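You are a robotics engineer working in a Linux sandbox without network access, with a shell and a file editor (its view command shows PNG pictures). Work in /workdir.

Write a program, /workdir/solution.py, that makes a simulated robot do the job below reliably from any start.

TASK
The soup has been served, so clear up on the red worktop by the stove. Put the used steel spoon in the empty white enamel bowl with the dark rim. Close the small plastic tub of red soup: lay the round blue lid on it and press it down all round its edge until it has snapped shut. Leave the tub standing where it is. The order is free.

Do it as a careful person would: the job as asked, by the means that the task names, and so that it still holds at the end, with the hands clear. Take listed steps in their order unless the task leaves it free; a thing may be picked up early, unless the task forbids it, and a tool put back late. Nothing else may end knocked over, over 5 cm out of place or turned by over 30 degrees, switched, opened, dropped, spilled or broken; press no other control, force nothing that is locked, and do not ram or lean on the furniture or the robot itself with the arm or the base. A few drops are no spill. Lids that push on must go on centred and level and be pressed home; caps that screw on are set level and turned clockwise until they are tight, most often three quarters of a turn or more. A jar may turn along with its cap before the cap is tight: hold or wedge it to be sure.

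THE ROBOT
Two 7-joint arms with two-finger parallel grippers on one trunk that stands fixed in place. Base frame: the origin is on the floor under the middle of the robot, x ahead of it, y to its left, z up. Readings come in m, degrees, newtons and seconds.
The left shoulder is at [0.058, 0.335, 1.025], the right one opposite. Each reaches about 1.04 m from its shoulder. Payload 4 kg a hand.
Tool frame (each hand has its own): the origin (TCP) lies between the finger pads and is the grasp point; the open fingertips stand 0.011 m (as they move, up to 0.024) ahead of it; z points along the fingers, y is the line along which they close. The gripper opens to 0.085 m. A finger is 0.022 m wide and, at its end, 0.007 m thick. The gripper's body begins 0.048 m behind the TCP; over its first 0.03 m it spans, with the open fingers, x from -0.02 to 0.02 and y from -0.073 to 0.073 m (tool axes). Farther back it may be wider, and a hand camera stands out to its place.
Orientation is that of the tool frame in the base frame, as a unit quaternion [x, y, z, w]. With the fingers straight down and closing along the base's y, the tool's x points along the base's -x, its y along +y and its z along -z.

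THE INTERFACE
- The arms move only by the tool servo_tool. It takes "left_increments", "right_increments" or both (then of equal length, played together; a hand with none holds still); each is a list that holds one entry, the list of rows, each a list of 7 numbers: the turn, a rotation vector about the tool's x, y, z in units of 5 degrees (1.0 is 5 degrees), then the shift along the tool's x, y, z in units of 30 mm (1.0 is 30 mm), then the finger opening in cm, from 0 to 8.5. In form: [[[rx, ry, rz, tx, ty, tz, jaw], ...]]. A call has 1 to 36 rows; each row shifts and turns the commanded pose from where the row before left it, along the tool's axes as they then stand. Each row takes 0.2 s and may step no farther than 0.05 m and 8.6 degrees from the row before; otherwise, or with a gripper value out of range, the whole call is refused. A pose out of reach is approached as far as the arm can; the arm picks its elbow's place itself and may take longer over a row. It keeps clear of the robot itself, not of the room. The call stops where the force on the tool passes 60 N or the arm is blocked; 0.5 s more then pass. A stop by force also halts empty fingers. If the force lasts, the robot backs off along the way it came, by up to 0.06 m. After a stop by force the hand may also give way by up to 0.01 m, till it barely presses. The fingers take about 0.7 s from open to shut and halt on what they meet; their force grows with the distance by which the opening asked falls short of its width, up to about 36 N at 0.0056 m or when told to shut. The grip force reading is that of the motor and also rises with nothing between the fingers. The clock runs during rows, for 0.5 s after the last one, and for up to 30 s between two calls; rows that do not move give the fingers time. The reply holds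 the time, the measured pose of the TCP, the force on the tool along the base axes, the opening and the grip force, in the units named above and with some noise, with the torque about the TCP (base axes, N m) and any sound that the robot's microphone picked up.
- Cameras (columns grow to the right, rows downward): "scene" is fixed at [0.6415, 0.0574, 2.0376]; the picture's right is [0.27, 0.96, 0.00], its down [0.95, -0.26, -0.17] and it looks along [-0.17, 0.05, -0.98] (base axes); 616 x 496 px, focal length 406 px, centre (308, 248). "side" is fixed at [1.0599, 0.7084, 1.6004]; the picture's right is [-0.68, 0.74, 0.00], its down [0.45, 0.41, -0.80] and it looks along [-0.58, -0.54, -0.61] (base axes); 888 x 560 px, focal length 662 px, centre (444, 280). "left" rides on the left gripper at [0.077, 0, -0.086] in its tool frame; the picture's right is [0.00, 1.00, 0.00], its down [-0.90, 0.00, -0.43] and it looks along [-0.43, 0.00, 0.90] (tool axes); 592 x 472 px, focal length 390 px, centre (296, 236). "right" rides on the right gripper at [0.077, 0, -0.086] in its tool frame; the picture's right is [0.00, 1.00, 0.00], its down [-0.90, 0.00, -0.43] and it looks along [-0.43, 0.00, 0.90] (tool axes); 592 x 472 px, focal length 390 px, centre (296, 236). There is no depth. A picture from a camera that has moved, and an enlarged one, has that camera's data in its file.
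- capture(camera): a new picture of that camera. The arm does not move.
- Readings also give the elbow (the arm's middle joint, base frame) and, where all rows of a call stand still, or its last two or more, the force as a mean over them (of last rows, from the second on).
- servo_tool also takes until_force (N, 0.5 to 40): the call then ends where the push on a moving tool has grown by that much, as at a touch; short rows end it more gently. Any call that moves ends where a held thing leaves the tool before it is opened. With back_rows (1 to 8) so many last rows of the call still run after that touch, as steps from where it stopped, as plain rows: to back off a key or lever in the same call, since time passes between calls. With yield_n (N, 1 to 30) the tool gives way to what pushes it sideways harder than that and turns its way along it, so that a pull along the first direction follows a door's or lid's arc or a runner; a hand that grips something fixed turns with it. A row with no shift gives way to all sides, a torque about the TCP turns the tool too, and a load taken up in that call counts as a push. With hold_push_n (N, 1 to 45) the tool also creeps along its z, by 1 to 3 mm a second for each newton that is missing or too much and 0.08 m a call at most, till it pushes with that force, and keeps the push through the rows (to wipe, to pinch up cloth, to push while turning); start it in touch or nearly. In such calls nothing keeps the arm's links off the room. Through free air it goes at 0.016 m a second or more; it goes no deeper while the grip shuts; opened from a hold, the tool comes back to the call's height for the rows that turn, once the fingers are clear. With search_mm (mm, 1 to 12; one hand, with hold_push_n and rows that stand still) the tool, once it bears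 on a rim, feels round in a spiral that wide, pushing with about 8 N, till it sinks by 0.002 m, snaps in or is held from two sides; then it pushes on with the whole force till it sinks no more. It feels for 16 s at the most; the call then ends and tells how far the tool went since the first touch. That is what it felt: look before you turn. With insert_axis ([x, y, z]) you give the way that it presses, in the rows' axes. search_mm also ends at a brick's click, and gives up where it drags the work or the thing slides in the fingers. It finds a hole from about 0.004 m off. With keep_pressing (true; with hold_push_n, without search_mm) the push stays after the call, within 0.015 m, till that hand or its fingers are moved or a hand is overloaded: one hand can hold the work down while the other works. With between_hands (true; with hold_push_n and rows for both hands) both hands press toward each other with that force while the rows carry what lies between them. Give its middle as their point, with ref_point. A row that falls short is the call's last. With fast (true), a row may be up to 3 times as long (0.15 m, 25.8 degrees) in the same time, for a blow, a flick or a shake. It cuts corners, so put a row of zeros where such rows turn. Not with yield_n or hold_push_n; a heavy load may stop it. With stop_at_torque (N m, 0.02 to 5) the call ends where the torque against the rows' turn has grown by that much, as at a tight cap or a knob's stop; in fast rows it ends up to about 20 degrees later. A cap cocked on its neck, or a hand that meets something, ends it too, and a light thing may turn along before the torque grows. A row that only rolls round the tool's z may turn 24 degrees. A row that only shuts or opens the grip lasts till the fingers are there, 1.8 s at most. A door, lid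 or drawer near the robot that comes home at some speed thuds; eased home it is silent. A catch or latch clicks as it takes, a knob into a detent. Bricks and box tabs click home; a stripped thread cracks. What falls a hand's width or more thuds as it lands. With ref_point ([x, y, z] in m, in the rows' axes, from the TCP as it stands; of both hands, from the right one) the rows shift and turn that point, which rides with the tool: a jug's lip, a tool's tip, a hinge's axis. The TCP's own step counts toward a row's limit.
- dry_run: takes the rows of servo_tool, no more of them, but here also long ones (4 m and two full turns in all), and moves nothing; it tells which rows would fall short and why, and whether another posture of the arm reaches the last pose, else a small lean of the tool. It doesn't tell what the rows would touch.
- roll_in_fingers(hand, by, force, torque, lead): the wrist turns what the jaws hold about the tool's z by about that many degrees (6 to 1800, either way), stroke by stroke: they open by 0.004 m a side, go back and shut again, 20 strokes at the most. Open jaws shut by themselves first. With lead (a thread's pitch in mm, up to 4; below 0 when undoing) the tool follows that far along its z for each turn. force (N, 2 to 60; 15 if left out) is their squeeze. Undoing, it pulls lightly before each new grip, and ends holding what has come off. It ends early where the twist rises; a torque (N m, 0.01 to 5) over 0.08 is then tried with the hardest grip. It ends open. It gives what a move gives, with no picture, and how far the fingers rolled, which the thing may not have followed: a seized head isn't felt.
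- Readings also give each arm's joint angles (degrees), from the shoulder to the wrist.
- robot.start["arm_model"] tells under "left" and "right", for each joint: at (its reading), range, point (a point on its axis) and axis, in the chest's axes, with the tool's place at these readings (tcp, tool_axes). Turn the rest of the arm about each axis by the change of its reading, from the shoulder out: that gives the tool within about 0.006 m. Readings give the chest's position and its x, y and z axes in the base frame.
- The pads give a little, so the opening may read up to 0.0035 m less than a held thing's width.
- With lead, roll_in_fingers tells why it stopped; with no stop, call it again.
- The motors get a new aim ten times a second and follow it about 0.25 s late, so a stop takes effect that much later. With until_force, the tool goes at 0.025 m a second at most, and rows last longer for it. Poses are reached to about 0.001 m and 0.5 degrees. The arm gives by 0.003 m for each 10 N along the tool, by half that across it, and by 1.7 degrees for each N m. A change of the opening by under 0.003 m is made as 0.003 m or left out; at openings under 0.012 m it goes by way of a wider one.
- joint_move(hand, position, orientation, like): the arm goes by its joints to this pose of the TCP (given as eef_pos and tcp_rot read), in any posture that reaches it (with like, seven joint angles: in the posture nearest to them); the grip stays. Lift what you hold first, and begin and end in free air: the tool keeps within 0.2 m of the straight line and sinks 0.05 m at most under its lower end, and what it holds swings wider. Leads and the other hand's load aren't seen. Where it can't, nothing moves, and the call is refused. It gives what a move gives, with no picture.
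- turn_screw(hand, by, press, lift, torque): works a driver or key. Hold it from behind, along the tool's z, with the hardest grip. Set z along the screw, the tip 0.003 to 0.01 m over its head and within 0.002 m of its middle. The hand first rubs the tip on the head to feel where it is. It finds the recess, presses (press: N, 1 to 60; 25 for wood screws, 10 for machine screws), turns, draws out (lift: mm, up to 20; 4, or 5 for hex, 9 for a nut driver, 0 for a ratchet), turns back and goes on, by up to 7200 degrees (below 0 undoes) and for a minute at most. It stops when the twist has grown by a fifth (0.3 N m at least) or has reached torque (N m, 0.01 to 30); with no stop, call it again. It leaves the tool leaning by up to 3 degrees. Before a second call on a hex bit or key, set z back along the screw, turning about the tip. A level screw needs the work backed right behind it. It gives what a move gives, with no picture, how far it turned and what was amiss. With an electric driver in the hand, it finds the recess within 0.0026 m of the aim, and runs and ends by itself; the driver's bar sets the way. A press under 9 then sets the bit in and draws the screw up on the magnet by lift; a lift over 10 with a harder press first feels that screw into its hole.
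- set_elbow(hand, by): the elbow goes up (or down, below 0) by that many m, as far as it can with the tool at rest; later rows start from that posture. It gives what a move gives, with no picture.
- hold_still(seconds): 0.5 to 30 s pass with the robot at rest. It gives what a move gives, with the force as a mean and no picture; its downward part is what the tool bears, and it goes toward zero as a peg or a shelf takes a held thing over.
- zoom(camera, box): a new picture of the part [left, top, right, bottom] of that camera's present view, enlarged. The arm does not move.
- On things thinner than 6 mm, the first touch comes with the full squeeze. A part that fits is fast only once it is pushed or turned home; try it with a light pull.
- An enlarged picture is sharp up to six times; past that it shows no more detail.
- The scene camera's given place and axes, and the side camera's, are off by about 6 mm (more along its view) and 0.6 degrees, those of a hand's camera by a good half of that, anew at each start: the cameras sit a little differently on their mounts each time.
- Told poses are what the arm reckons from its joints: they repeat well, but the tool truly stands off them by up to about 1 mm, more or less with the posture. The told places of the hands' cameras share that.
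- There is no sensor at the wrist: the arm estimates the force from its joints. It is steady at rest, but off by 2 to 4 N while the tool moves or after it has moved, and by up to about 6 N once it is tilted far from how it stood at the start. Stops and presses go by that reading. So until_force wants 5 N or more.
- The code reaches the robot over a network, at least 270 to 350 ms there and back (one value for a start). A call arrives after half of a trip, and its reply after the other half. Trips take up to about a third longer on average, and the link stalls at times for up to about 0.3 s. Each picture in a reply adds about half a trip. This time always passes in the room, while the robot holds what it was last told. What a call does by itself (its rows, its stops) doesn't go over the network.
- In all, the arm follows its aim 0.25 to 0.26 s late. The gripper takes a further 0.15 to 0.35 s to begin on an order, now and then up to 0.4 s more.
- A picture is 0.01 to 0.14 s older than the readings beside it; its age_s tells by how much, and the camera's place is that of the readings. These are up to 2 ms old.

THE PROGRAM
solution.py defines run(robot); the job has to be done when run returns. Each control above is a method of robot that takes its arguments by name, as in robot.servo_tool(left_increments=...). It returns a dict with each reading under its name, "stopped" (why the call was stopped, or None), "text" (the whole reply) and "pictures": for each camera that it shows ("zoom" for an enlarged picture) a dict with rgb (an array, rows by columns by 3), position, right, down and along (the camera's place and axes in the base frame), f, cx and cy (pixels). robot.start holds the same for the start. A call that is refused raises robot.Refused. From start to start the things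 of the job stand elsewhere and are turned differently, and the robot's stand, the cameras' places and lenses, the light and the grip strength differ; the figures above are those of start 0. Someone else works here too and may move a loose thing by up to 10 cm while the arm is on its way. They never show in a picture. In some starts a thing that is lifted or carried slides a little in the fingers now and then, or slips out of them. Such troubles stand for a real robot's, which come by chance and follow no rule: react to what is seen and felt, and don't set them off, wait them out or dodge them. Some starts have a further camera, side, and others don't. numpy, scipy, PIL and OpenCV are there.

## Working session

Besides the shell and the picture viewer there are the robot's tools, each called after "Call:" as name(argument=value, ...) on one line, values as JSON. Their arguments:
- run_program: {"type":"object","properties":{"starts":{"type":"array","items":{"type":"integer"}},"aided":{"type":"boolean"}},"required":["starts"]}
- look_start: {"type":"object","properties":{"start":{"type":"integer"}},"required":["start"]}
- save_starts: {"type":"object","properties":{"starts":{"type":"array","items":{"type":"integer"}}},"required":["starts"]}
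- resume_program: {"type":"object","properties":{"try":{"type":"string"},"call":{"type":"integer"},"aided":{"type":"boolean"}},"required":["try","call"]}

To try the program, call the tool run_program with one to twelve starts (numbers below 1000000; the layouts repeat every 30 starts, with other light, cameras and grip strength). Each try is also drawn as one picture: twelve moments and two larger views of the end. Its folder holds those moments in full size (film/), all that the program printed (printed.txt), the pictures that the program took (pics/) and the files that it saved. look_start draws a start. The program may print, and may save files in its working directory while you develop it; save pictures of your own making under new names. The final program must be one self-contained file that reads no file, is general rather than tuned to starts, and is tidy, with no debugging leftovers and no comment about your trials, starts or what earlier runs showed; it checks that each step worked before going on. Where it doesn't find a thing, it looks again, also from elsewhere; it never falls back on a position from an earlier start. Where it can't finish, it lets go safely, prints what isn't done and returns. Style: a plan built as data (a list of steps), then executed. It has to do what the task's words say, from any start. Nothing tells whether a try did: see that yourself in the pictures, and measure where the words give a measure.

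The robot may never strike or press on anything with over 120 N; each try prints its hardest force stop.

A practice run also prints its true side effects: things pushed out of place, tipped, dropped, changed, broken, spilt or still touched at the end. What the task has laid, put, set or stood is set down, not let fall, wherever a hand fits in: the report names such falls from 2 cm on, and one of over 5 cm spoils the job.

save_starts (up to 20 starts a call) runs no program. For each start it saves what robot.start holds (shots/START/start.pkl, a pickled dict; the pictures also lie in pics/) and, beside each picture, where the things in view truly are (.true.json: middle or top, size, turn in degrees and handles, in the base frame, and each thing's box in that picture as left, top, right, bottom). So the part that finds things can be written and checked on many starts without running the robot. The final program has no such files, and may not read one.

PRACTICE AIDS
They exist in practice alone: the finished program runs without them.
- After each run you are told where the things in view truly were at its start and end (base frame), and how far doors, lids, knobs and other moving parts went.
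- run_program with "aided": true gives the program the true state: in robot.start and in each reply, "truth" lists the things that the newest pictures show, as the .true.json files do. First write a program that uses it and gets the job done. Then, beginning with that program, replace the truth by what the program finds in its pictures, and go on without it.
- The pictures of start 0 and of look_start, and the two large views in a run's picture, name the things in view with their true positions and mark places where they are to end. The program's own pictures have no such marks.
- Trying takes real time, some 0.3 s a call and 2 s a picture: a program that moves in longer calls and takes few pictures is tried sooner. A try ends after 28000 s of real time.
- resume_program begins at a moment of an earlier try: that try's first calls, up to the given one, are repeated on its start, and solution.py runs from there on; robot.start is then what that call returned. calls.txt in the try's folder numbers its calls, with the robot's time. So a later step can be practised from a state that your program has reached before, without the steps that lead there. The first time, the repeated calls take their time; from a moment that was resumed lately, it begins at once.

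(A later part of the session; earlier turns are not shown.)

```bash
cd /workdir; cat parts/d_arm.py parts/e_spoonplan.py parts/f_motion.py
```

```text
# ---------------------------------------------------------------- the arms and the room

def tip_reach(gap):
    """How far the fingertips stand ahead of the TCP at this opening."""
    return np.sqrt(0.0571 ** 2 - (gap / 2 - 0.005) ** 2) - 0.0328


def hand_balls(gap):
    """Balls (x, y, z, radius) in the tool frame that fill out the hand, with some room to spare."""
    half, tip = gap / 2, tip_reach(gap)
    finger = [(x, half + 0.0035, tip - back, 0.004) for x in (-0.007, 0.007) for back in (0.004, 0.017, 0.03)]
    finger += [(0, half + 0.008, tip - 0.014, 0.007), (0, half + 0.010, tip - 0.03, 0.009),
               (0, half + 0.014, tip - 0.049, 0.015), (0, 0.044 + 0.15 * gap, -0.067, 0.018), (0.055, 0.03, -0.153, 0.032)]
    body = [(0, 0, z, 0.045) for z in (-0.095, -0.13, -0.17, -0.21, -0.25)]
    body += [(0, 0, -0.065, 0.028), (-0.034, 0, -0.103, 0.028), (0.045, 0, -0.105, 0.028), (0.078, 0, -0.105, 0.031)]
    return np.r_[finger, np.multiply(finger, [1, -1, 1, 1]), body]


def carried(balls, pose):
    """Balls given in the tool frame, in the base frame."""
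    centres = pose[0][..., None, :] + balls[..., :3] @ np.swapaxes(pose[1], -1, -2)
    return np.concatenate([centres, np.broadcast_to(balls[..., 3:], (*centres.shape[:-1], 1))], -1)


class Room:
    """What an arm has to keep clear of: the furniture round the worktop, upright round things and the bowl."""

    # From and to, in the worktop's u, v and height.
    FURNITURE = np.array([
        [(0.0, 0.0, 0.0), (TOP_DEPTH, TOP_WIDTH, TOP_Z)],
        [(-0.06, 0.03, 0.0), (0.0, TOP_WIDTH, 0.86)],  # drawer handles
        [(-0.04, TOP_WIDTH, 0.0), (0.7, 1.3, 0.95)],  # stove
        [(-0.12, TOP_WIDTH, 0.0), (0.0, 1.3, 0.9)],  # its knobs and door handle
        [(0.25, -0.02, 1.33), (0.7, 0.46, 2.3)],  # wall cupboard
        [(0.12, 0.43, 1.44), (0.7, 1.3, 2.3)],  # hood
        [(0.62, -1.5, 0.0), (0.8, 1.3, 2.3)],  # wall
    ])

    def __init__(self, top, posts=(), bowl=None, back=0.4):
        """Posts are a top's middle and a shape. From u = `back` on stand the things that are no part of the job."""
        self.top, self.posts, self.bowl = top, posts, bowl
        self.boxes = [*self.FURNITURE, [(back, 0.015, TOP_Z), (0.7, TOP_WIDTH, 1.05)]]

    def is_clear(self, balls):
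        points = balls[..., :3]
        if self.top is None:
            return (points[..., 2] - balls[..., 3] > 1.05).all(-1)
        local = self.top.local(points)
        free = [np.linalg.norm(local - np.clip(local, low, high), axis=-1) for low, high in self.boxes]
        for centre, (radius, foot_radius, height) in self.posts:
            over = points[..., 2] - centre[2]
            beside = apart(points, centre) - np.interp(over, (-height, 0), (foot_radius, radius))
            free.append(np.hypot(np.maximum(beside, 0), np.maximum(over, 0)))
        if self.bowl is not None:
            free.append(np.hypot(apart(points, self.bowl) - BOWL_R - 0.001, np.maximum(points[..., 2] - BOWL_Z, 0)) - 0.005)
        return (np.min(free, 0) > balls[..., 3]).all(-1)


class Chain:
    """The joints of one arm, for many postures at once (degrees, one posture to a row)."""

    def __init__(self, model, chest, chest_axes):
        self.rest, self.range = np.array(model['at']), np.array(model['range'])
        self.points = chest + np.array(model['point']) @ chest_axes
        self.axes = unit(model['axis']) @ chest_axes
        self.tcp = chest + np.array(model['tcp']) @ chest_axes
        self.tool = Rotation.from_matrix((np.array(model['tool_axes']) @ chest_axes).T).as_matrix()
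        self.shoulder = self.points[1]

    def forward(self, postures):
        """The tool's pose, and each joint's place and axis."""
        total, place, points, axes = np.eye(3)[None], self.points[:1], [], []
        for axis, angle, link in zip(self.axes, np.radians(postures - self.rest).T, np.diff([*self.points, self.tcp], axis=0)):
            cross, angle = np.cross(np.eye(3), axis), angle[:, None, None]
            total = total @ (np.eye(3) + np.sin(angle) * cross + (1 - np.cos(angle)) * cross @ cross)
            points.append(np.broadcast_to(place, (len(postures), 3)))
            axes.append(total @ axis)
            place = place + total @ link
        return (place, total @ self.tool), np.stack(points, 1), np.stack(axes, 1)

    def solve(self, postures, pose, rounds):
        """Bring the tool to the pose with the least motion of the joints, as the robot does; and whether it got there."""
        for _ in range(rounds):
            (tcp, tool), points, axes = self.forward(postures)
            miss = np.c_[pose[0] - tcp, 0.3 * Rotation.from_matrix(pose[1] @ tool.transpose(0, 2, 1)).as_rotvec()]
            effect = np.concatenate([np.cross(axes, tcp[:, None] - points), 0.3 * axes], 2)
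            step = np.degrees(turned(effect, np.linalg.solve(effect.transpose(0, 2, 1) @ effect + 1e-4 * np.eye(6), miss[..., None])[..., 0]))
            postures = postures + step * np.minimum(1, 25 / (np.abs(step).max(1, keepdims=True) + 1e-9))
        return postures, np.linalg.norm(miss, axis=1) < 0.002

    def allows(self, postures):
        spare = np.array([5, 5, 5, 3, 5, 3, 6])
        return ((postures > self.range[:, 0] + spare) & (postures < self.range[:, 1] - spare)).all(1) & (postures[:, 3] > 14)

    def postures_for(self, pose):
        """For each pose six postures (three places of the elbow, the wrist bent either way): which pose, and the posture."""
        which, elbow = grid(np.arange(len(pose[0])), [0, -40, 40]).T
        facing = -bearing(self.wrist(pose) - self.shoulder)[which]
        seeds = np.outer(facing, [1, 0, 0, 0, 0, 0, 0]) + np.outer(elbow, [-0.9, 0, 1, 0, 0, 0, 0]) + [0, 35, 0, 80, 0, 45, 0]
        postures, reached = self.solve(seeds, (pose[0][which], pose[1][which]), 25)
        postures = wrap(np.r_[postures, postures * [1, 1, 1, 1, 1, -1, 1] + [0, 0, 0, 0, 180, 0, 180]])
        good = np.tile(reached, 2) & self.allows(postures)
        return np.tile(which, 2)[good], postures[good]

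    @staticmethod
    def wrist(pose):
        return pose[0] - 0.3095 * pose[1][..., 2]

    def stretch(self, pose):
        return np.linalg.norm(self.wrist(pose) - self.shoulder, axis=-1)

    def drawn_in(self, pose, stretch):
        """The pose, moved level toward the shoulder as far as needed to have the wrist within this distance."""
        arm = self.wrist(pose) - self.shoulder
        excess = apart(arm, 0 * arm) - np.sqrt(np.maximum(stretch ** 2 - arm[..., 2] ** 2, 0.01))
        return shifted(pose, -np.maximum(excess, 0)[..., None] * unit(at_height(arm, 0)))

    def balls(self, postures, gap):
        pose, points, _ = self.forward(postures)
        limbs = [points[:, a] + share * (points[:, b] - points[:, a]) for a, b in ((1, 3), (3, 5)) for share in (0.5, 0.75, 1)]
        limbs = np.concatenate([np.stack(limbs, 1), np.full((len(postures), len(limbs), 1), 0.075)], 2)
        return np.concatenate([carried(hand_balls(gap), pose), limbs], 1)

    def can_swing(self, first, last, room, gap):
        """Whether even motion of the joints between these postures keeps clear of the room and the hand near its line."""
        share = np.linspace(0, 1, 25)[1:, None, None]
        path = (first + share * (last - first)).reshape(-1, 7)
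        balls = self.balls(path, gap).reshape(len(share), len(first), -1, 4)
        balls[..., 3] += 0.025 * np.sqrt(np.sin(np.pi * share).clip(0))
        a, b, tcp = (self.forward(postures)[0][0].reshape(-1, len(first), 3) for postures in (first, last, path))
        near = np.linalg.norm(tcp - a - share * (b - a), axis=-1) < 0.19
        return (room.is_clear(balls) & near & (tcp[..., 2] > np.minimum(a, b)[..., 2] - 0.045)).all(0)

    def follow(self, postures, stops, room, gap, load=None):
        """Simulate straight moves from the first stop through the others: the last postures, and which moves go well."""
        postures, good = postures.copy(), np.ones(len(postures), bool)
        for a, b in zip(stops, stops[1:]):
            for position, axes in between(a, b, 0.025, 8) if good.any() else ():
                live = np.nonzero(good)[0]
                if len(live):
                    pose = position[live], axes[live]
                    postures[live], reached = self.solve(postures[live], pose, 3)
                    good[live] = reached & self.allows(postures[live]) & room.is_clear(self.balls(postures[live], gap))
                    if load is not None:
                        good[live] &= room.is_clear(carried(load[live], pose))
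        return postures, good


# ---------------------------------------------------------------- choosing how to take and set down the spoon

SPOON_GAP = 0.04
ENTRY_Z = 1.16

# Balls along the spoon, in its own frame: x toward the head, z up from what it lies on.
SPOON_BALLS = np.array([(s, 0, 0.001, 0.001) for s in np.arange(-0.09, 0.04, 0.004)]
                       + [(0.061, 0, 0.001, 0.001), (0.078, 0, 0.003, 0.001), (0.089, 0, 0.008, 0.001)]
                       + [(s, side * out, 0.008, 0.001) for s, out in ((0.061, 0.019), (0.08, 0.014)) for side in (-1, 1)])


def entry_above(chain, top, pose):
    """A pose high over and short of this one, clear of the wall cupboard, to which the arm can swing safely."""
    pose = chain.drawn_in((at_height(pose[0], ENTRY_Z), pose[1]), 0.66)
    foremost = np.maximum(top.local(chain.wrist(pose)), top.local(pose[0]))[..., :1]
    upright = pose[1][..., 2, 2:] < -0.3
    return shifted(pose, -np.maximum(foremost - 0.1, 0) * upright * top.u)


def fingertip_pose(point, axes, gap=0.0):
    """The pose with these axes at which the fingertips' lowest corner rests on the point."""
    corner = np.multiply.outer(-0.007 * np.clip(20 * axes[..., 2, 0], -1, 1), [1, 0, 0]) + [0, 0, tip_reach(gap) - 0.004]
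    return point + 0.004 * UP - turned(axes, corner), axes


def spoon_in_bowl(slope, roll):
    """The lowest pose of a spoon with this slope and roll whose head is well into the bowl; the bowl's axis is the z axis."""
    axes = turn('y', slope) @ turn('x', roll)
    points = turned(axes, SPOON_BALLS[:, :3])
    shifts = np.arange(-0.07, 0.0, 0.001)
    radii = np.hypot(points[:, 0] + shifts[:, None], points[:, 1])
    ground = np.interp(radii, (0.04, 0.062, 0.069, 0.07, 0.086, 0.087), (0.007, 0.02, 0.05, 0.085, 0.085, 0)) + TOP_Z
    heights = (ground - points[:, 2]).max(1) + 0.004
    best = (heights - 0.2 * shifts).argmin()
    return np.array([shifts[best], 0, heights[best]]), axes


def spoon_placings(scene):
    """Poses in which the spoon may be let go, with the head on the bowl's floor and the handle on the rim, and their costs."""
    azimuth, slope, roll = grid(np.arange(0, 360, 15), (36, 43, 50), np.arange(-75, 76, 15)).T
    leaning = {key: spoon_in_bowl(*key) for key in set(zip(slope, roll))}
    position, axes = (np.array(part) for part in zip(*(leaning[key] for key in zip(slope, roll))))
    handle_end = scene.bowl - 0.12 * heading(azimuth)
    from_tub = np.inf if scene.tub is None else apart(handle_end, scene.tub)
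    free = (from_tub > 0.125) & (scene.top.local(handle_end)[:, 0] < 0.39)
    pose = at_height(scene.bowl, 0) + turned(turn('z', azimuth), position), turn('z', azimuth) @ axes
    cost = (roll / 45) ** 2 + ((slope - 38) / 13) ** 2 + (from_tub < 0.16)
    return pick([pose], free)[0], cost[free]


def spoon_grasps(spoon):
    """Poses that pinch the handle's edges, where along the handle they do, and their costs."""
    along, lean, roll = grid((-0.062, -0.04, -0.015), np.arange(-55, 56, 11), (0, 180)).T
    cost = (lean / 50) ** 2 + (along + 0.062) * 25 + 0.5 * (lean * (roll - 90) < -900)
    return fingertip_pose(spoon.point(along), tool_axes(spoon.azimuth, lean, roll)), along, cost


def held_as(grasp, spoon):
    """The spoon's pose in the tool frame."""
    back = np.swapaxes(grasp[1], -1, -2)
    return turned(back, spoon.centre - grasp[0]), back @ turn('z', spoon.azimuth)


def approach_stops(chain, top, pose):
    """The stops by which the hand comes down to just over a pose."""
    hover = chain.drawn_in(shifted(pose, 0.1 * UP), 0.71)
    return [entry_above(chain, top, pose), hover, shifted(pose, 0.025 * UP), shifted(pose, 0.006 * UP)]


def carry_stops(chain, grasp, held, placing):
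    """The stops from just off the worktop to where the spoon is let go."""
    axes = placing[1] @ np.swapaxes(held[1], -1, -2)
    release = placing[0] - turned(axes, held[0]), axes
    lifted = chain.drawn_in(shifted(grasp, 0.135 * UP), 0.70)
    return [shifted(grasp, 0.015 * UP), lifted, chain.drawn_in(shifted(release, 0.11 * UP), 0.71), shifted(release, 0.02 * UP), release]


def plan_carry(chain, room, postures, grasp, held, costs, placings):
    """Of these grasps and the placings, the cheapest pair that can be carried out: which grasp, its cost and the stops."""
    g, p = grid(np.arange(len(costs)), np.arange(len(placings[1]))).T
    stops = carry_stops(chain, *pick([grasp, held], g), *pick([placings[0]], p))
    stretch = chain.stretch(stops[-1])
    swing = Rotation.from_matrix(stops[0][1] @ stops[-1][1].transpose(0, 2, 1)).magnitude()
    cost = costs[g] + placings[1][p] + (swing / 2) ** 2 + np.maximum(stretch - 0.69, 0) * 30
    order = np.argsort(cost)
    order = order[(stretch[order] < 0.722) & (stops[-1][1][order, 2, 2] < -0.15)]
    for batch in np.array_split(order, len(order) // 400 + 1)[:25]:
        batch = batch[room.is_clear(carried(hand_balls(0.03), pick(stops, batch)[-1]))]
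        if len(batch):
            load = carried(SPOON_BALLS[::3] + [0, 0, 0, 0.012], *pick([held], g[batch]))
            ends, good = chain.follow(postures[g[batch]], pick(stops[:3], batch), room, 0.016, load)
            good &= chain.follow(ends, pick(stops[2:], batch), room, 0.016, load - [0, 0, 0, 0.0125])[1]
            if good.any():
                best = batch[good.argmax()]
                return g[best], cost[best], pick(stops, best)
    return None


def plan_spoon(chain, room, spoon, placings):
    """The best way for this arm to take the spoon so that it can also set it down: cost, posture, stops, place on the handle."""
    grasp, along, cost = spoon_grasps(spoon)
    stops = approach_stops(chain, room.top, grasp)
    which, postures = chain.postures_for(stops[0])
    keep = chain.stretch(grasp)[which] < 0.722
    which, postures = which[keep], postures[keep]
    if not len(which):
        return None
    ends, good = chain.follow(postures, pick(stops, which), room, SPOON_GAP)
    which, postures, ends = which[good], postures[good], ends[good]
    if not len(which):
        return None
    cost = (cost + np.maximum(chain.stretch(grasp) - 0.69, 0) * 30)[which] + np.abs(postures[:, 2]) / 150 + np.abs(postures[:, 4]) / 300
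    grasp = pick([grasp], which)[0]
    carry = plan_carry(chain, room, ends, grasp, held_as(grasp, spoon), cost, placings)
    return carry and (carry[1], postures[carry[0]], pick(stops, which[carry[0]]), along[which[carry[0]]], carry[2])


# ---------------------------------------------------------------- moving and looking

class Arm:
    """One arm of the robot: its readings, the pose it was last told to hold, and its moves."""

    def __init__(self, robot, side):
        self.robot, self.side, self.reply = robot, side, robot.start
        self.chain = Chain(robot.start['arm_model'][side], np.array(robot.start['chest position']), np.array(robot.start['chest axes']))
        self.rest = np.array([0.3, 0.48 if side == 'left' else -0.48, 1.2]), tool_axes(0, 20, 180)
        self.aim, self.jaw, self.resting = self.pose, OPEN, False
        self.trail = []  # the poses through which a held thing has come
        self.heard = ''
        self.mount = calibrate(View(robot.start['pictures'][side]), self.pose, self.gap)

    @property
    def pose(self):
        return np.array(self.reply[self.side + '_eef_pos']), Rotation.from_quat(self.reply[self.side + '_tcp_rot']).as_matrix()

    @property
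    def posture(self):
        return np.array(self.reply[self.side + '_joint angles'])

    @property
    def gap(self):
        return self.reply[self.side + '_finger_gap']

    @property
    def holds(self):
        return self.jaw == 0 and self.gap > 0.004

    def play(self, poses, **options):
        """One row for each pose. Tells why the robot stopped short, if it did."""
        self.resting = False
        for first in range(0, len(poses), 36):
            rows = []
            for position, axes in poses[first:first + 36]:
                rotation = Rotation.from_matrix(self.aim[1].T @ axes).as_rotvec()
                rows.append([*(np.degrees(rotation) / 5).tolist(), *((position - self.aim[0]) @ self.aim[1] / 0.03).tolist(), float(100 * self.jaw)])
                self.aim = position, axes
            self.reply = self.robot.servo_tool(**{self.side + '_increments': [rows]}, **options)
            self.heard += ''.join(line for line in self.reply['text'].splitlines() if line.startswith('heard'))
            if self.reply['stopped']:
                self.aim = self.pose
                return self.reply['stopped']
        return None

    def move(self, *stops, pace=0.03, swing=7):
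        """Go straight from stop to stop, by at most `pace` (m) and `swing` (degrees) a row."""
        if self.holds:
            self.trail.append(self.aim)
        stopped = self.play([pose for a, b in zip((self.aim, *stops), stops) for pose in between(a, b, pace, swing)])
        if stopped:
            raise Trouble(f'the {self.side} hand stopped: {stopped}')
        if np.linalg.norm(self.pose[0] - self.aim[0]) > 0.015:
            self.aim = self.pose
            raise Trouble(f'the {self.side} hand fell short')

    def settle(self, pose, pace=0.01):
        """Move to the pose, and make up for what the arm misses it by."""
        self.move(pose, pace=pace)
        self.move(shifted(pose, pose[0] - self.pose[0]))

    def feel(self, pose, force, pace=0.002):
        """Go slowly toward the pose until the hand meets this force; tells whether it did."""
        start = self.aim[0]
        stopped = self.play(between(self.aim, pose, pace, 3), until_force=force)
        if stopped and 'as much as was asked' not in stopped:
            raise Trouble(f'the {self.side} hand stopped: {stopped}')
        if stopped:
            way = unit(pose[0] - start)
            self.aim = start + way * ((self.pose[0] - start) @ way), pose[1]
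        return bool(stopped)

    def set_jaws(self, opening):
        if opening != self.jaw:
            self.jaw, self.trail = opening, []
            self.play([self.aim])

    def withdraw(self, top):
        """Back off along the fingers, then rise into free air."""
        if self.aim[0][2] < ENTRY_Z - 0.03:
            self.move(shifted(self.aim, -0.03 * self.aim[1][:, 2]), pace=0.008)
            self.move(self.chain.drawn_in(shifted(self.aim, max(1.06 - self.aim[0][2], 0) * UP), 0.71), entry_above(self.chain, top, self.aim))

    def swing(self, pose, posture, room):
        """Go by the joints to a pose in free air, by way of the rest pose if there is no other clear way."""
        if self.try_swing(pose, posture, room):
            return
        self.park(room)
        if not self.try_swing(pose, posture, room):
            raise Trouble(f'the {self.side} arm finds no clear way')

    def try_swing(self, pose, posture, room):
        """Go there directly, or else by the shortest clear detour; tells whether it could."""
        start = self.posture
        if self.chain.can_swing(start[None], posture[None], room, self.jaw) and self.joint_move(pose, posture):
            return True
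        vias = (start + posture) / 2 + np.random.default_rng(0).normal(size=(300, 7)) * np.linspace(0, 35, 300)[:, None]
        vias = vias[self.chain.allows(vias) & self.chain.can_swing(start + 0 * vias, vias, room, self.jaw)]
        for via in vias[self.chain.can_swing(vias, posture + 0 * vias, room, self.jaw)][:5] if len(vias) else ():
            if self.joint_move(pick([self.chain.forward(via[None])[0]], 0)[0], via):
                return self.joint_move(pose, posture)
        return False

    def joint_move(self, pose, posture):
        try:
            self.reply = self.robot.joint_move(hand=self.side, position=pose[0].tolist(), like=posture.tolist(),
                                               orientation=Rotation.from_matrix(pose[1]).as_quat().tolist())
        except self.robot.Refused:
            return False
        self.aim, self.resting = pose, False
        if self.reply['stopped']:
            self.aim = self.pose
            raise Trouble(f'the {self.side} arm stopped: {self.reply["stopped"]}')
        return True

    def park(self, room):
        if not self.resting:
            postures = self.chain.postures_for(pick([self.rest], None)[0])[1]
            nearest = np.argsort(np.abs(postures - self.posture).sum(1) + 3 * np.abs(postures[:, 2]))
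            self.resting = any(self.try_swing(self.rest, posture, room) for posture in postures[nearest])
        if not self.resting:
            raise Trouble(f'the {self.side} arm cannot get out of the way')

    def look(self):
        """A picture from the hand's camera, corrected for its mounting, with the fingers blanked out."""
        view = View(self.robot.capture(camera=self.side)['pictures'][self.side])
        if self.mount is None and self.gap > OPEN - 0.001:
            self.mount = calibrate(view, self.pose, self.gap)
        if self.mount is not None:
            view = view.remounted(self.mount)
        half, tip = self.gap / 2, tip_reach(self.gap)
        pad = grid((-0.012, 0.012), (half - 0.0005, half + 0.0075), (tip, tip - 0.038))
        back = grid((-0.008, 0.008), (half + 0.006, half + 0.0145), (tip - 0.006, tip - 0.04))
        knuckle = np.r_[grid((-0.015, 0.015), (half + 0.001, half + 0.025), [tip - 0.037]), grid((-0.02, 0.02), (0.008, 0.08), [-0.06])]
        for part in (pad, back, knuckle):
            for side in (-1, 1):
                view.hide(self.pose[0] + turned(self.pose[1], part * [1, side, 1]))
        return view

    def plan(self, room, stops, gap, costs):
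        """Of several ways (arrays of stops), the cheapest that the arm can follow: its number and first posture."""
        order = np.argsort(costs)[:np.isfinite(costs).sum()]
        order = order[np.all([self.chain.stretch(stop) < 0.722 for stop in pick(stops, order)], 0)]
        for batch in np.array_split(order, len(order) // 60 + 1):
            which, postures = self.chain.postures_for(pick(stops, batch)[0]) if len(batch) else ([], [])
            good = self.chain.follow(postures, pick(stops, batch[which]), room, gap)[1] if len(which) else []
            if np.any(good):
                cost = costs[batch[which]] + np.abs(postures[:, 2]) / 150 + np.abs(postures - self.posture).sum(1) / 1000
                best = np.where(good, cost, np.inf).argmin()
                return batch[which[best]], postures[best]
        raise Trouble(f'the {self.side} arm cannot reach there')
```

```bash
cd /workdir; cat parts/g_job.py parts/h_spoon.py parts/j_plan.py
```

```text
# ---------------------------------------------------------------- what is known of the scene

@dataclass
class Scene:
    """Round things are given by the middle of their top. `spoon` lies on the worktop; `handle` stands out of the bowl."""
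    top: Worktop = None
    bowl: np.ndarray = None
    tub: np.ndarray = None
    lid: np.ndarray = None
    spoon: Spoon = None
    handle: np.ndarray = None
    lid_up: np.ndarray = None

    @property
    def complete(self):
        return not (self.bowl is None or self.tub is None or self.lid is None or (self.spoon is None and self.handle is None))

    @property
    def covered(self):
        return self.lid is not None and self.tub is not None and self.lid[2] > TUB_Z - 0.01 and apart(self.lid, self.tub) < 0.04

    @property
    def centred(self):
        return self.covered and apart(self.lid, self.tub) < 0.007 and self.lid_up[2] > np.cos(np.radians(2.5))

    def note(self, view):
        """Fill in what is still missing from this picture."""
        if self.bowl is None:
            self.bowl = find_bowl(view, self.top)
        if self.spoon is None and self.handle is None:
            self.spoon = find_spoon(view, self.top)
            if self.spoon is None and self.bowl is not None:
                self.handle = find_handle(view, self.bowl)
        if self.lid is None:
            self.lid, self.lid_up = find_lid(view, self.top)
        if self.tub is None and self.lid is not None and self.lid[2] > TUB_Z - 0.01:
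            self.tub = find_tub_under(view, self.lid)
        if self.tub is None:
            self.tub = find_tub(view, self.top)

    def can_slide(self, path, radius, itself):
        """Whether a thing sliding along the path (first axis) keeps off the others, or at least comes no nearer to them."""
        free = np.ones(path.shape[1:-1], bool)
        for name, foot_radius in (('lid', LID_R), ('tub', TUB_R), ('bowl', BOWL_R - 0.005)):
            if name != itself and getattr(self, name) is not None:
                distance = apart(path, getattr(self, name))
                free &= distance.min(0) > np.minimum(radius + foot_radius, distance[0] - 0.001)
        return free

    def room(self, *without):
        shapes = {'tub': TUB, 'lid': LID, 'handle': (0.025, 0.025, 0.01)}
        posts = [(getattr(self, name), shape) for name, shape in shapes.items() if name not in without and getattr(self, name) is not None]
        return Room(self.top, posts, self.bowl, 0.4 if self.tub is None else np.clip(self.top.local(self.tub)[0] + 0.075, 0.4, 0.455))


class Job:
    def __init__(self, robot):
        self.robot, self.scene = robot, Scene()
        self.arms = {side: Arm(robot, side) for side in ('left', 'right')}
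        self.arm = None  # the one at work
        self.way = None  # what one step has planned for the next
        self.resists = False  # the lid would not snap as it lies
        self.shut = False

    def take(self, side):
        """Make this arm the one at work, with the other out of its way."""
        self.arms['right' if side == 'left' else 'left'].park(self.scene.room())
        self.arm = self.arms[side]
        return self.arm


# Places to look from: the arm, the camera's u, v and height, and the hand's azimuth (from u) and tilt.
VANTAGES = [('left', -0.03, 0.2, 1.41, 0, 44), ('left', 0.1, 0.27, 1.3, 0, 50), ('left', -0.1, 0.2, 1.3, 0, 42),
            ('right', 0.12, -0.1, 1.33, 70, 55)]


def locate_worktop(job):
    for _ in range(2):
        for camera in ('scene', 'side', 'right', 'left'):
            if camera in job.robot.start['pictures']:
                top = find_worktop(View(job.robot.capture(camera=camera)['pictures'][camera]))
                if top:
                    return top
        for arm in job.arms.values():
            arm.park(job.scene.room())
    raise Trouble('the worktop is not to be seen')


def look_from(job, side, u, v, z, azimuth, tilt):
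    arm, top, room = job.take(side), job.scene.top, job.scene.room()
    axes = tool_axes(top.azimuth + azimuth, tilt, 180)
    pose = top.point(u, v, z) - axes @ [0.077, 0, -0.086], axes
    arm.swing(pose, arm.plan(room, pick([pose, pose], None), OPEN, np.zeros(1))[1], room)
    arm.set_jaws(OPEN)
    return arm.look()


def survey(job):
    """Find everything anew, looking from one place after another while something is missing."""
    job.scene.top = job.scene.top or locate_worktop(job)
    scene = Scene(job.scene.top)
    for vantage in VANTAGES:
        try:
            view = look_from(job, *vantage)
        except Trouble as trouble:
            print(f'Cannot look from there: {trouble}.')
            continue
        top, support = fit_worktop(view, scene.top, 0.03)
        if support > 0.6 and scene.top is job.scene.top:
            scene.top = top
        scene.note(view)
        if scene.complete:
            break
    job.scene = scene


# ---------------------------------------------------------------- the spoon

def look_at_spoon(job):
    """The spoon as seen from close by; it has to be about where it was."""
    known = job.scene.spoon
    spoon, support = fit_spoon(job.arm.look(), known)
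    if support < 0.2 or apart(spoon.centre, known.centre) > 0.01 or abs(wrap(spoon.azimuth - known.azimuth)) > 5:
        raise Trouble('the spoon is no longer where it was')
    job.scene.spoon = spoon
    return spoon


def touch_down(arm, pose, press):
    """Feel down to what the fingertips meet at this pose, and aim `press` (m) deeper."""
    if not arm.feel(shifted(pose, -0.012 * UP), 5) or arm.pose[0][2] > pose[0][2] + 0.006:
        raise Trouble('the fingertips did not touch down where expected')
    arm.move(shifted(arm.aim, -press * UP))


def drag_spoon(job):
    """Slide the spoon toward the robot under a fingertip."""
    scene, arm = job.scene, job.take('left')
    spoon, top, room = scene.spoon, scene.top, scene.room()
    u, v, twist, along, azimuth, tilt = grid((0.05, 0.08), (0.24, 0.2, 0.28, 0.32), (0, -30, 30, -60, 60), (-0.03, -0.06), (-45, -15, 15), (20, 35, 50)).T
    start = fingertip_pose(spoon.point(along) + 0.0025 * UP, tool_axes(azimuth, tilt, 180))
    held, axes = held_as(start, spoon), turn('z', twist) @ start[1]
    end = top.point(u, v, TOP_Z) - turned(axes, held[0]), axes
    stops = approach_stops(arm.chain, top, start) + [shifted(end, 0.006 * UP), shifted(end, 0.03 * UP)]
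    load = carried(SPOON_BALLS[::3], held)
    path = np.array([carried(load, pose) for pose in (start, *between(start, end, 0.01, 5))])
    free = scene.can_slide(path, 0.015, 'spoon').all(-1) & (top.local(path[-1, ..., :3])[..., 1].max(-1) < TOP_WIDTH - 0.02)
    cost = 30 * (u + np.abs(v - 0.24)) + np.abs(wrap(spoon.azimuth + twist - 180)) / 90 + np.abs(twist) / 180 + tilt / 50 - 10 * along
    best, posture = arm.plan(room, stops, 0.0, np.where(free, cost, np.inf))
    stops, (start, end) = pick(stops, best), pick([start, end], best)
    arm.set_jaws(0.0)
    arm.swing(stops[0], posture, room)
    arm.move(stops[1])
    look_at_spoon(job)
    arm.move(stops[2])
    touch_down(arm, start, 0.004)
    arm.move(shifted(end, (arm.aim[0] - start[0]) * UP), pace=0.006, swing=3)
    arm.move(stops[-1], pace=0.008)
    arm.withdraw(top)


def choose_spoon_grasp(job):
    """Choose the arm and grasp with which the spoon can also be set down; drag the spoon nearer if there is none."""
    for most in (3.5, 6, np.inf):
        scene = job.scene
        if scene.spoon is None or scene.bowl is None:
            raise Trouble('the spoon or the bowl is not to be seen')
        placings = spoon_placings(scene)
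        ways = {side: plan_spoon(arm.chain, scene.room(), scene.spoon, placings) for side, arm in job.arms.items()}
        cost, side = min((way[0] if way else np.inf, side) for side, way in ways.items())
        if cost < most:
            job.take(side)
            job.way = ways[side][1:]
            return
        drag_spoon(job)
        survey(job)
    raise Trouble('neither arm can take the spoon to the bowl')


def pick_up_spoon(job):
    arm, (posture, stops, along, carry), azimuth = job.arm, job.way, job.scene.spoon.azimuth
    arm.set_jaws(SPOON_GAP)
    arm.swing(stops[0], posture, job.scene.room())
    arm.move(stops[1])
    spoon = look_at_spoon(job)
    grasp = fingertip_pose(spoon.point(along), turn('z', spoon.azimuth - azimuth) @ stops[1][1])
    arm.move(shifted(grasp, 0.025 * UP), pace=0.015)
    arm.settle(shifted(grasp, 0.012 * UP))
    look_at_spoon(job)
    touch_down(arm, grasp, 0.003)
    arm.set_jaws(0.0)
    if abs(arm.gap - handle_width(along)) > 0.003:
        arm.set_jaws(SPOON_GAP)
        raise Trouble('the fingers missed the spoon')
    arm.move(shifted(grasp, 0.015 * UP), pace=0.008)
    arm.move(carry[1], pace=0.02)


def set_spoon_in_bowl(job):
    arm, (*_, over, near, release) = job.arm, job.way[-1]
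    arm.move(over, pace=0.02, swing=5)
    if not shows_bowl(arm.look(), job.scene.bowl):
        raise Trouble('the bowl is no longer where it was')
    arm.trail.append(over)
    if arm.feel(near, 6, pace=0.005):
        raise Trouble('the spoon met something over the bowl')
    arm.feel(release, 6)
    arm.set_jaws(arm.gap + 0.016)
    arm.withdraw(job.scene.top)


# ---------------------------------------------------------------- the plan

@dataclass
class Goal:
    name: str
    steps: list
    done: callable
    ready: callable = lambda job: True
    tries: int = 6


PLAN = [
    Goal('put the spoon in the bowl', [choose_spoon_grasp, pick_up_spoon, set_spoon_in_bowl],
         done=lambda job: job.scene.handle is not None),
    Goal('lay the lid on the tub', [bring_lid_to_edge, pick_up_lid, lay_lid],
         done=lambda job: job.scene.covered),
    Goal('centre the lid', [centre_lid],
         done=lambda job: job.scene.centred and not job.resists, ready=lambda job: job.scene.covered and not job.shut, tries=3),
    Goal('press the lid shut all round', [snap_lid, press_round_edge],
         done=lambda job: job.scene.covered and job.shut, ready=lambda job: job.scene.covered),
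]


def recover(job):
    """Take what is held back to where it came from, let go, and get the hand up into free air."""
    arm = job.arm
    try:
        if arm and arm.holds and arm.trail:
            origin, *stops = arm.trail
            if stops:
                arm.move(*stops[::-1], pace=0.012, swing=4)
            arm.feel(origin, 5)
            arm.set_jaws(arm.gap + 0.02)
    except Trouble as trouble:
        print(f'While putting it back: {trouble}.')
    try:
        if arm:
            arm.withdraw(job.scene.top)
    except Trouble as trouble:
        print(f'While withdrawing: {trouble}.')


def run(robot):
    job = Job(robot)
    tries = {goal.name: goal.tries for goal in PLAN}
    while True:
        try:
            survey(job)
        except Trouble as trouble:
            print(f'Cannot go on: {trouble}.')
            break
        goal = next((goal for goal in PLAN if tries[goal.name] and goal.ready(job) and not goal.done(job)), None)
        if goal is None:
            break
        tries[goal.name] -= 1
        print(f'Now: {goal.name}.')
        try:
            for step in goal.steps:
                step(job)
        except (Trouble, robot.Refused) as trouble:
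            print(f'That did not work: {trouble}.')
            recover(job)
    for goal in PLAN:
        print(f'{"Done" if goal.done(job) else "NOT DONE"}: {goal.name}.')
```

```bash
cd /workdir; cat parts/i_lid.py; cat xdev.py show.sh xres.py par.sh
```

```text
# ---------------------------------------------------------------- the lid

PUSH_GAP, PINCH_GAP = 0.045, 0.035
LID_INSIDE = 0.024  # how far inside the free edge the lid's middle is left for taking it
PINCH_DEPTH = 0.015  # how far the fingertips reach in over its rim
CARRY_Z = 1.06  # high enough for the lid to clear the tub even if it sags in the fingers


def pushing_pose(lid, way, axes, gap, low):
    """Poses at which the fingers, reaching down to `low`, just touch a lid from behind so as to push it `way`."""
    half = gap / 2
    points = grid((-0.011, 0, 0.011), (-half - 0.007, -half, half, half + 0.007), tip_reach(gap) - np.arange(0, 0.03, 0.001))
    points = points @ np.swapaxes(axes, -1, -2)
    height = low - points[..., 2].min(-1)
    touches = points[..., 2] + height[..., None] <= lid[..., 2:]
    across = np.cross(UP, way)
    middle = (turned(points, across) * touches).sum(-1, keepdims=True) / touches.sum(-1, keepdims=True)
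    chord = np.sqrt(np.maximum(LID_R ** 2 - (turned(points, across) - middle) ** 2, 0))
    behind = np.where(touches, chord + turned(points, way), 0).max(-1, keepdims=True)
    return at_height(lid - behind * way - middle * across, height), axes


def edge_on(tip, azimuth, tilt=90):
    """The pose of a hand on its side, with the middle between its shut fingertips at `tip`."""
    axes = tool_axes(azimuth, tilt + 0 * azimuth, 90)
    return tip - tip_reach(0) * axes[..., 2], axes


def look_at_lid(job, most=0.008):
    """The lid on the worktop as seen from close by, and the worktop's edge with it; both have to be about where they were."""
    scene, view = job.scene, job.arm.look()
    lid, support = fit_round(view, view.blue, LID, scene.lid, 60, most)
    print('    lid', lid, support)
    if support < 0.2 or apart(lid, scene.lid) > most:
        raise Trouble('the lid is no longer where it was')
    top, support = fit_worktop(view, scene.top, 0.008)
    if support > 0.3 and abs(top.local(lid) - scene.top.local(lid))[1] < 0.006:
        scene.top = top
    scene.lid = lid


def slide_lid(job):
    """Push the lid with two fingers to the free edge, or, where the tub is in the way, first to the front."""
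    scene, top, room, arm = job.scene, job.scene.top, job.scene.room('lid'), job.take('right')
    goals = np.r_[grid(np.arange(0.05, 0.33, 0.01), [LID_INSIDE]), grid((0.07, 0.11), (0.08, 0.14, 0.2))]
    which, tilt, roll = grid(np.arange(len(goals)), (20, 30, 8, -15), (180, 0)).T
    u, v = goals[which].T
    goal, low = top.point(u, v, TOP_Z + LID_H), TOP_Z + 0.003
    lid = at_height(scene.lid, TOP_Z + LID_H)
    way = unit(goal - lid)
    axes = tool_axes(bearing(-way), tilt, roll)
    start, end = (pushing_pose(centre, way, axes, PUSH_GAP, low) for centre in (lid - 0.012 * way, goal))
    stops = approach_stops(arm.chain, top, start) + [start, end, shifted(end, 0.03 * UP - 0.008 * way)]
    path = lid + np.linspace(0, 1, 20)[:, None, None] * (goal - lid)
    free = (apart(goal, scene.tub) > 0.125) & (apart(goal, lid) > np.where(v > LID_INSIDE, 0.03, 0.004))
    free &= scene.can_slide(path, LID_R, 'lid')
    cost = (20 * apart(goal, lid) + np.abs(tilt - 20) / 20 + 0.3 * (roll == 0) + 6 * (v > LID_INSIDE)
            + 60 * np.maximum(0.15 - apart(goal, scene.tub), 0) + 60 * np.maximum(0.07 - u, 0))
    best, posture = arm.plan(room, stops, PUSH_GAP, np.where(free, cost, np.inf))
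    stops, way, axes = pick(stops, best), way[best], axes[best]
    arm.set_jaws(PUSH_GAP)
    arm.swing(stops[0], posture, room)
    arm.move(stops[1])
    look_at_lid(job)
    goal = scene.top.point(*top.local(goal[best]))
    start, end = (pushing_pose(centre, way, axes, PUSH_GAP, low) for centre in (scene.lid - 0.012 * way, goal))
    arm.move(shifted(start, 0.025 * UP), pace=0.015)
    if not shows_lid(arm.look(), scene.lid):
        raise Trouble('the lid is no longer where it was')
    if arm.feel(start, 6, pace=0.003) or arm.feel(end, 10, pace=0.005):
        raise Trouble('the fingers met something while pushing the lid')
    arm.move(shifted(end, -0.008 * way), pace=0.004)
    arm.move(shifted(end, 0.03 * UP - 0.008 * way), arm.chain.drawn_in(shifted(end, 0.1 * UP), 0.71), pace=0.015)
    scene.lid = goal
    look_at_lid(job, 0.02)
    arm.withdraw(top)


def pinch_stops(lid, azimuth):
    """From where the hand looks at the lid, down beside the worktop, and in over the lid's rim."""
    pinch = edge_on(lid - (LID_R - PINCH_DEPTH) * heading(azimuth) - LID_H / 2 * UP, azimuth)
    return [shifted(pinch, 0.085 * UP - 0.05 * heading(azimuth)), shifted(pinch, -0.035 * heading(azimuth)), pinch]


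def lift_stops(pinch, inward):
    """Off the worktop and, as soon as the lower finger allows, in over it."""
    rise = CARRY_Z - TOP_Z - LID_H / 2
    return [shifted(pinch, 0.02 * UP), shifted(pinch, 0.04 * UP + 0.5 * inward), shifted(pinch, 0.075 * UP + inward), shifted(pinch, rise * UP + inward)]


def laying_stops(tub, azimuth):
    """High and low over the tub; the lid on its rim and the lower finger just outside it; that finger lowered; drawn
    back; and pushing the lid on, while rising with its near edge."""
    stops = ((LID_R + 0.01, CARRY_Z, 92), (LID_R + 0.01, TUB_Z + 0.035, 92), (LID_R, TUB_Z + 0.007, 92),
             (LID_R, TUB_Z - 0.003, 87), (LID_R + 0.027, TUB_Z - 0.003, 87), (LID_R - 0.002, TUB_Z + 0.003, 87))
    return [edge_on(at_height(tub - radius * heading(azimuth), z + 0 * azimuth), azimuth, tilt) for radius, z, tilt in stops]


def plan_lid(job):
    """The azimuths at which the hand takes the lid and lays it on, how far inward it lifts it, and the first stop and posture."""
    scene, arm = job.scene, job.arms['right']
    take, lay, inward = grid(np.arange(-20, 46, 5), np.arange(-20, 46, 5), (0.05, 0.025, 0)).T
    cost = (np.abs(take - 10) + np.abs(lay - 10) + np.abs(take - lay)) / 30 - 40 * inward
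    take, lay, inward = take + scene.top.azimuth + 90, lay + scene.top.azimuth + 90, np.outer(inward, scene.top.v)
    free = (apart(scene.lid + inward, scene.tub) > 0.122) & (scene.bowl is None or apart(scene.lid + inward, scene.bowl) > 0.145)
    stops = pinch_stops(scene.lid, take)
    stops = [entry_above(arm.chain, scene.top, stops[0]), *stops]
    room = scene.room('lid', 'tub')
    free &= room.is_clear(carried(hand_balls(PINCH_GAP) + [0, 0, 0, 0.002], stops[-1]))
    stops += lift_stops(stops[-1], inward) + laying_stops(scene.tub, lay)
    best, posture = arm.plan(room, stops, 0.026, np.where(free, cost, np.inf))
    return take[best], lay[best], inward[best], pick(stops, best)[0], posture


def bring_lid_to_edge(job):
    scene = job.scene
    if scene.lid is None or scene.tub is None:
        raise Trouble('the lid or the tub is not to be seen')
    for _ in range(3):
        if scene.top.local(scene.lid)[1] < LID_INSIDE + 0.008 and apart(scene.lid, scene.tub) > 0.122:
            job.way = plan_lid(job)
            return
        slide_lid(job)
    raise Trouble('the lid does not get to the edge')


def pick_up_lid(job):
    scene, arm, (azimuth, _, inward, entry, posture) = job.scene, job.take('right'), job.way
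    arm.swing(entry, posture, scene.room())
    arm.set_jaws(PINCH_GAP)
    arm.move(pinch_stops(scene.lid, azimuth)[0])
    look_at_lid(job)
    _, level, pinch = pinch_stops(scene.lid, azimuth)
    arm.settle(level, pace=0.015)
    if arm.feel(shifted(pinch, arm.aim[0] - level[0]), 6, pace=0.004):
        raise Trouble('the fingers met something on the way to the lid')
    arm.set_jaws(0.0)
    if abs(arm.gap - LID_H) > 0.002:
        arm.set_jaws(PINCH_GAP)
        raise Trouble('the fingers missed the lid')
    for stop in lift_stops(pinch, inward):
        arm.move(stop, pace=0.012)
    lid_in_hand(arm, arm.look())


def lid_in_hand(arm, view):
    """Where the lid is in the fingers; it has to be about level."""
    lid, normal, support = fit_tilted_lid(view, arm.pose[0] + arm.pose[1][:, 2] * (tip_reach(0) + LID_R - PINCH_DEPTH) + 0.003 * UP)
    if not arm.holds or support < 0.55 or normal[2] < np.cos(np.radians(12)):
        raise Trouble('the lid has slipped in the fingers')
    return lid


def lay_lid(job):
    """Lay the lid on the rim, short of the middle by the finger under it, and push it on till it drops into place."""
    scene, arm, azimuth = job.scene, job.arm, job.way[1]
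    for stop in laying_stops(scene.tub, azimuth)[:2]:
        arm.move(stop, pace=0.015, swing=4)
        view = arm.look()
        lid = lid_in_hand(arm, view)
        tub, support = fit_round(view, view.pale, TUB, scene.tub, 50, 0.01)
        print('LAY', lid, tub, support, (lid - arm.pose[0]) @ arm.pose[1])
        if support < 0.3 or apart(tub, scene.tub) > 0.01:
            raise Trouble('the tub is no longer where it was')
    across = heading(azimuth + 90)
    stops = laying_stops(tub - across * ((lid - arm.pose[0]) @ across), azimuth)[2:]
    above = shifted(stops[0], 0.02 * UP)
    arm.settle(above)
    down, lowered, back, pushed = (shifted(stop, arm.aim[0] - above[0]) for stop in stops)
    arm.feel(down, 6)
    arm.set_jaws(0.014)
    arm.move(lowered, pace=0.002, swing=1)
    arm.set_jaws(0.026)
    arm.move(back, pace=0.004)
    arm.set_jaws(0.0)
    arm.move(pushed, pace=0.0015)
    arm.withdraw(scene.top)


def look_at_cover(job, entry, posture, hover):
    """Bring the open hand over the tub and see the lid from close by; it has to be about where it was."""
    job.arm.set_jaws(OPEN)
    job.arm.swing(entry, posture, job.scene.room())
    job.arm.move(hover)
    lid, _, support = fit_tilted_lid(job.arm.look(), job.scene.lid)
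    if support < 0.3 or apart(lid, job.scene.lid) > 0.008:
        raise Trouble('the tub is no longer where it was')
    return lid


def centre_lid(job):
    """Push a lid that lies askew on the rim into place, from the side on which it hangs over and rising with its edge."""
    scene, arm = job.scene, job.take('right')
    offset = at_height(scene.tub - scene.lid, 0)
    veer, azimuth, tilt, roll = grid(np.arange(-60, 61, 20), np.arange(-45, 76, 15), (10, 25, 40, 50), (180, 120, 240)).T
    way, axes = heading(bearing(offset - 0.1 * scene.lid_up) + veer), tool_axes(azimuth, tilt, roll)
    start = pushing_pose(at_height(scene.lid - 0.007 * way, TUB_Z + 0.002), way, axes, 0.0, TUB_Z - 0.009 - 0.022 * np.sin(np.radians(tilt)))
    end = shifted(start, (np.maximum(way @ offset, 0.003)[:, None] + 0.009) * way + 0.006 * UP)
    stops = approach_stops(arm.chain, scene.top, fingertip_pose(scene.lid, axes, OPEN))[:2]
    stops += [shifted(start, 0.035 * UP), start, end, shifted(end, -0.006 * way), shifted(end, 0.03 * UP - 0.006 * way)]
    cost = (veer / 25) ** 2 + tilt / 20 + 4 * np.abs((axes[..., 1] * way).sum(1)) + (roll != 180)
    best, posture = arm.plan(scene.room('lid', 'tub'), stops, 0.0, cost)
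    entry, hover, *stops = pick(stops, best)
    correction = at_height(look_at_cover(job, entry, posture, hover) - scene.lid, 0)
    above, start, end, *away = (shifted(stop, correction) for stop in stops)
    arm.set_jaws(0.0)
    arm.settle(above, pace=0.02)
    if arm.feel(start, 6, pace=0.003):
        raise Trouble('the fingers met something beside the lid')
    arm.move(end, pace=0.0015)
    arm.move(*away, pace=0.004)
    arm.move(hover, entry)
    job.resists = False


def edge_points(lid):
    """Where to press round the lid's edge: just inside the tub's foot, so that the tub cannot tip."""
    return lid + 0.044 * heading(np.arange(0, 360, 45))


def snap_lid(job):
    """Press on two opposite sides of the edge at once, so that the lid goes on level."""
    scene, arm = job.scene, job.take('right')
    lid = at_height(scene.lid, TUB_Z + 0.005)
    azimuth, tilt = grid(np.arange(-45, 76, 15), (15, 25, 35, 45, 55)).T
    axes = tool_axes(azimuth, tilt, 180)
    stops = approach_stops(arm.chain, scene.top, fingertip_pose(lid, axes, OPEN))
    stops += [fingertip_pose(point + z * UP, axes) for point in edge_points(lid) for z in (0.015, -0.005)]
    best, posture = arm.plan(scene.room('lid', 'tub'), stops, 0.0, np.abs(tilt - 25) / 15 + np.abs(azimuth - 15) / 60)
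    job.way = entry, hover = pick(stops[:2], best)
    scene.lid = at_height(look_at_cover(job, entry, posture, hover), lid[2])
    press = fingertip_pose(scene.lid, axes[best], OPEN)
    arm.move(shifted(press, 0.015 * UP))
    arm.feel(shifted(press, -0.04 * UP), 32)
    arm.move(shifted(press, 0.02 * UP), pace=0.005)
    job.resists = 'snap' not in arm.heard
    if job.resists:
        raise Trouble('the lid did not snap shut')


def press_round_edge(job):
    arm, lid, axes = job.arm, job.scene.lid, job.arm.aim[1]
    arm.move(fingertip_pose(lid + 0.02 * UP, axes))
    arm.set_jaws(0.0)
    for point in edge_points(lid):
        press = fingertip_pose(point, axes)
        arm.move(shifted(press, 0.008 * UP), pace=0.015)
        if not arm.feel(shifted(press, -0.03 * UP), 12, pace=0.003):
            raise Trouble('the lid is not under the fingertips')
        arm.move(shifted(press, 0.008 * UP), pace=0.006)
    job.shut = True
    arm.move(fingertip_pose(lid + 0.03 * UP, axes), *job.way[::-1])


# ======== development only
import functools, time as _time
np.set_printoptions(suppress=True, precision=4, linewidth=200)
SHOW = ('spoon', 'enamel bowl', 'soup tub', 'soup tub lid')
VERBOSE = False; _print = print; _log = open('log.txt', 'w')
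def print(*a, **k):
    _print(*a, file=_log, flush=True)
    if VERBOSE or not str(a[0]).startswith((' ', 'LAY')): _print(*a)
def _fmt(x):
    if isinstance(x, tuple): return '(' + ', '.join(_fmt(y) for y in x) + ')'
    if isinstance(x, float): return '%.3f' % x
    return str(x)
def _trace(name):
    f = globals()[name]
    @functools.wraps(f)
    def g(*a, **k):
        r = f(*a, **k); print('   ', name, '->', _fmt(r)); return r
    globals()[name] = g
for _n in ('fit_worktop', 'find_lid', 'find_tub', 'find_bowl', 'fit_spoon', 'fit_tilted_lid', 'find_handle', 'find_tub_under', 'plan_lid'):
    if _n in globals(): _trace(_n)
class Spy:
    def __init__(s, robot): s.r = robot; s.start = robot.start; s.Refused = robot.Refused; s.n = 0
    def __getattr__(s, name):
        def call(**k):
            s.n += 1
            try: r = getattr(s.r, name)(**k)
            except s.r.Refused as e:
                print('  #%d %s REFUSED %s' % (s.n, name, e)); raise
            if name == 'capture':
                print('  #%d capture %s' % (s.n, k['camera']), '; '.join('%s %s y%s t%s %s' % (t['name'].split()[-1], t['centre'], t.get('yaw'), t['tilt'], t['foot_top_z']) for t in r.get('truth', []) if t['name'] in SHOW))
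            else:
                h = k.get('hand') or ('left' if 'left_increments' in k else 'right')
                extra = [l[:90] for l in r['text'].split('\n') if not l.startswith(('left_', 'right_', 'chest', 'time', 'right joints', 'left joints'))]
                print('  #%d %s %s t=%.0f' % (s.n, name, h[0], r['time']), r[h + '_eef_pos'], 'F', r[h + '_force'], 'gap', r[h + '_finger_gap'], 'G', r[h + '_grip_force'], np.round(r[h + '_joint angles']).astype(int), *extra)
            return r
        return call
if 'run' in globals():
    _run = run
    def run(robot): _run(Spy(robot))
#!/bin/bash
# show.sh rundir [pattern]
cut -c1-420 $1/log.txt | sed -e 's/np.float64//g; s/array//g; s/stopped in row \([0-9]*\) ([a-z]* hand): /STOP\1 /; s/the force on the tool changed by as much.*/force/; s/servo_tool/sv/' | grep -E "${2:-.}"

import pickle
def resumed(robot, s, side, jaw, **scene):
    robot = Spy(robot)
    now = robot.start; robot.start = pickle.load(open(f'/workdir/shots/{s}/start.pkl', 'rb'))
    job = Job(robot)
    if 'left_eef_pos' not in now: now = robot.hold_still(seconds=0.5)
    for arm in job.arms.values():
        arm.reply = now; arm.aim = arm.pose
    job.arm = job.arms[side]; job.arm.jaw = jaw
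    job.scene = Scene(**scene)
    return job
VERBOSE = True
#!/bin/bash
export OMP_NUM_THREADS=1 OPENBLAS_NUM_THREADS=1
(python3 t_why.py $1 $2 $3 $(seq 0 2 29) > tmp/a.txt 2>&1 & python3 t_why.py $1 $2 $3 $(seq 1 2 29) > tmp/b.txt 2>&1; wait); cat tmp/a.txt tmp/b.txt | grep -v "NOT DONE" | awk '/!!/{if(++n>1)next} !/!!/{n=0} {print}' | cut -c1-330
```

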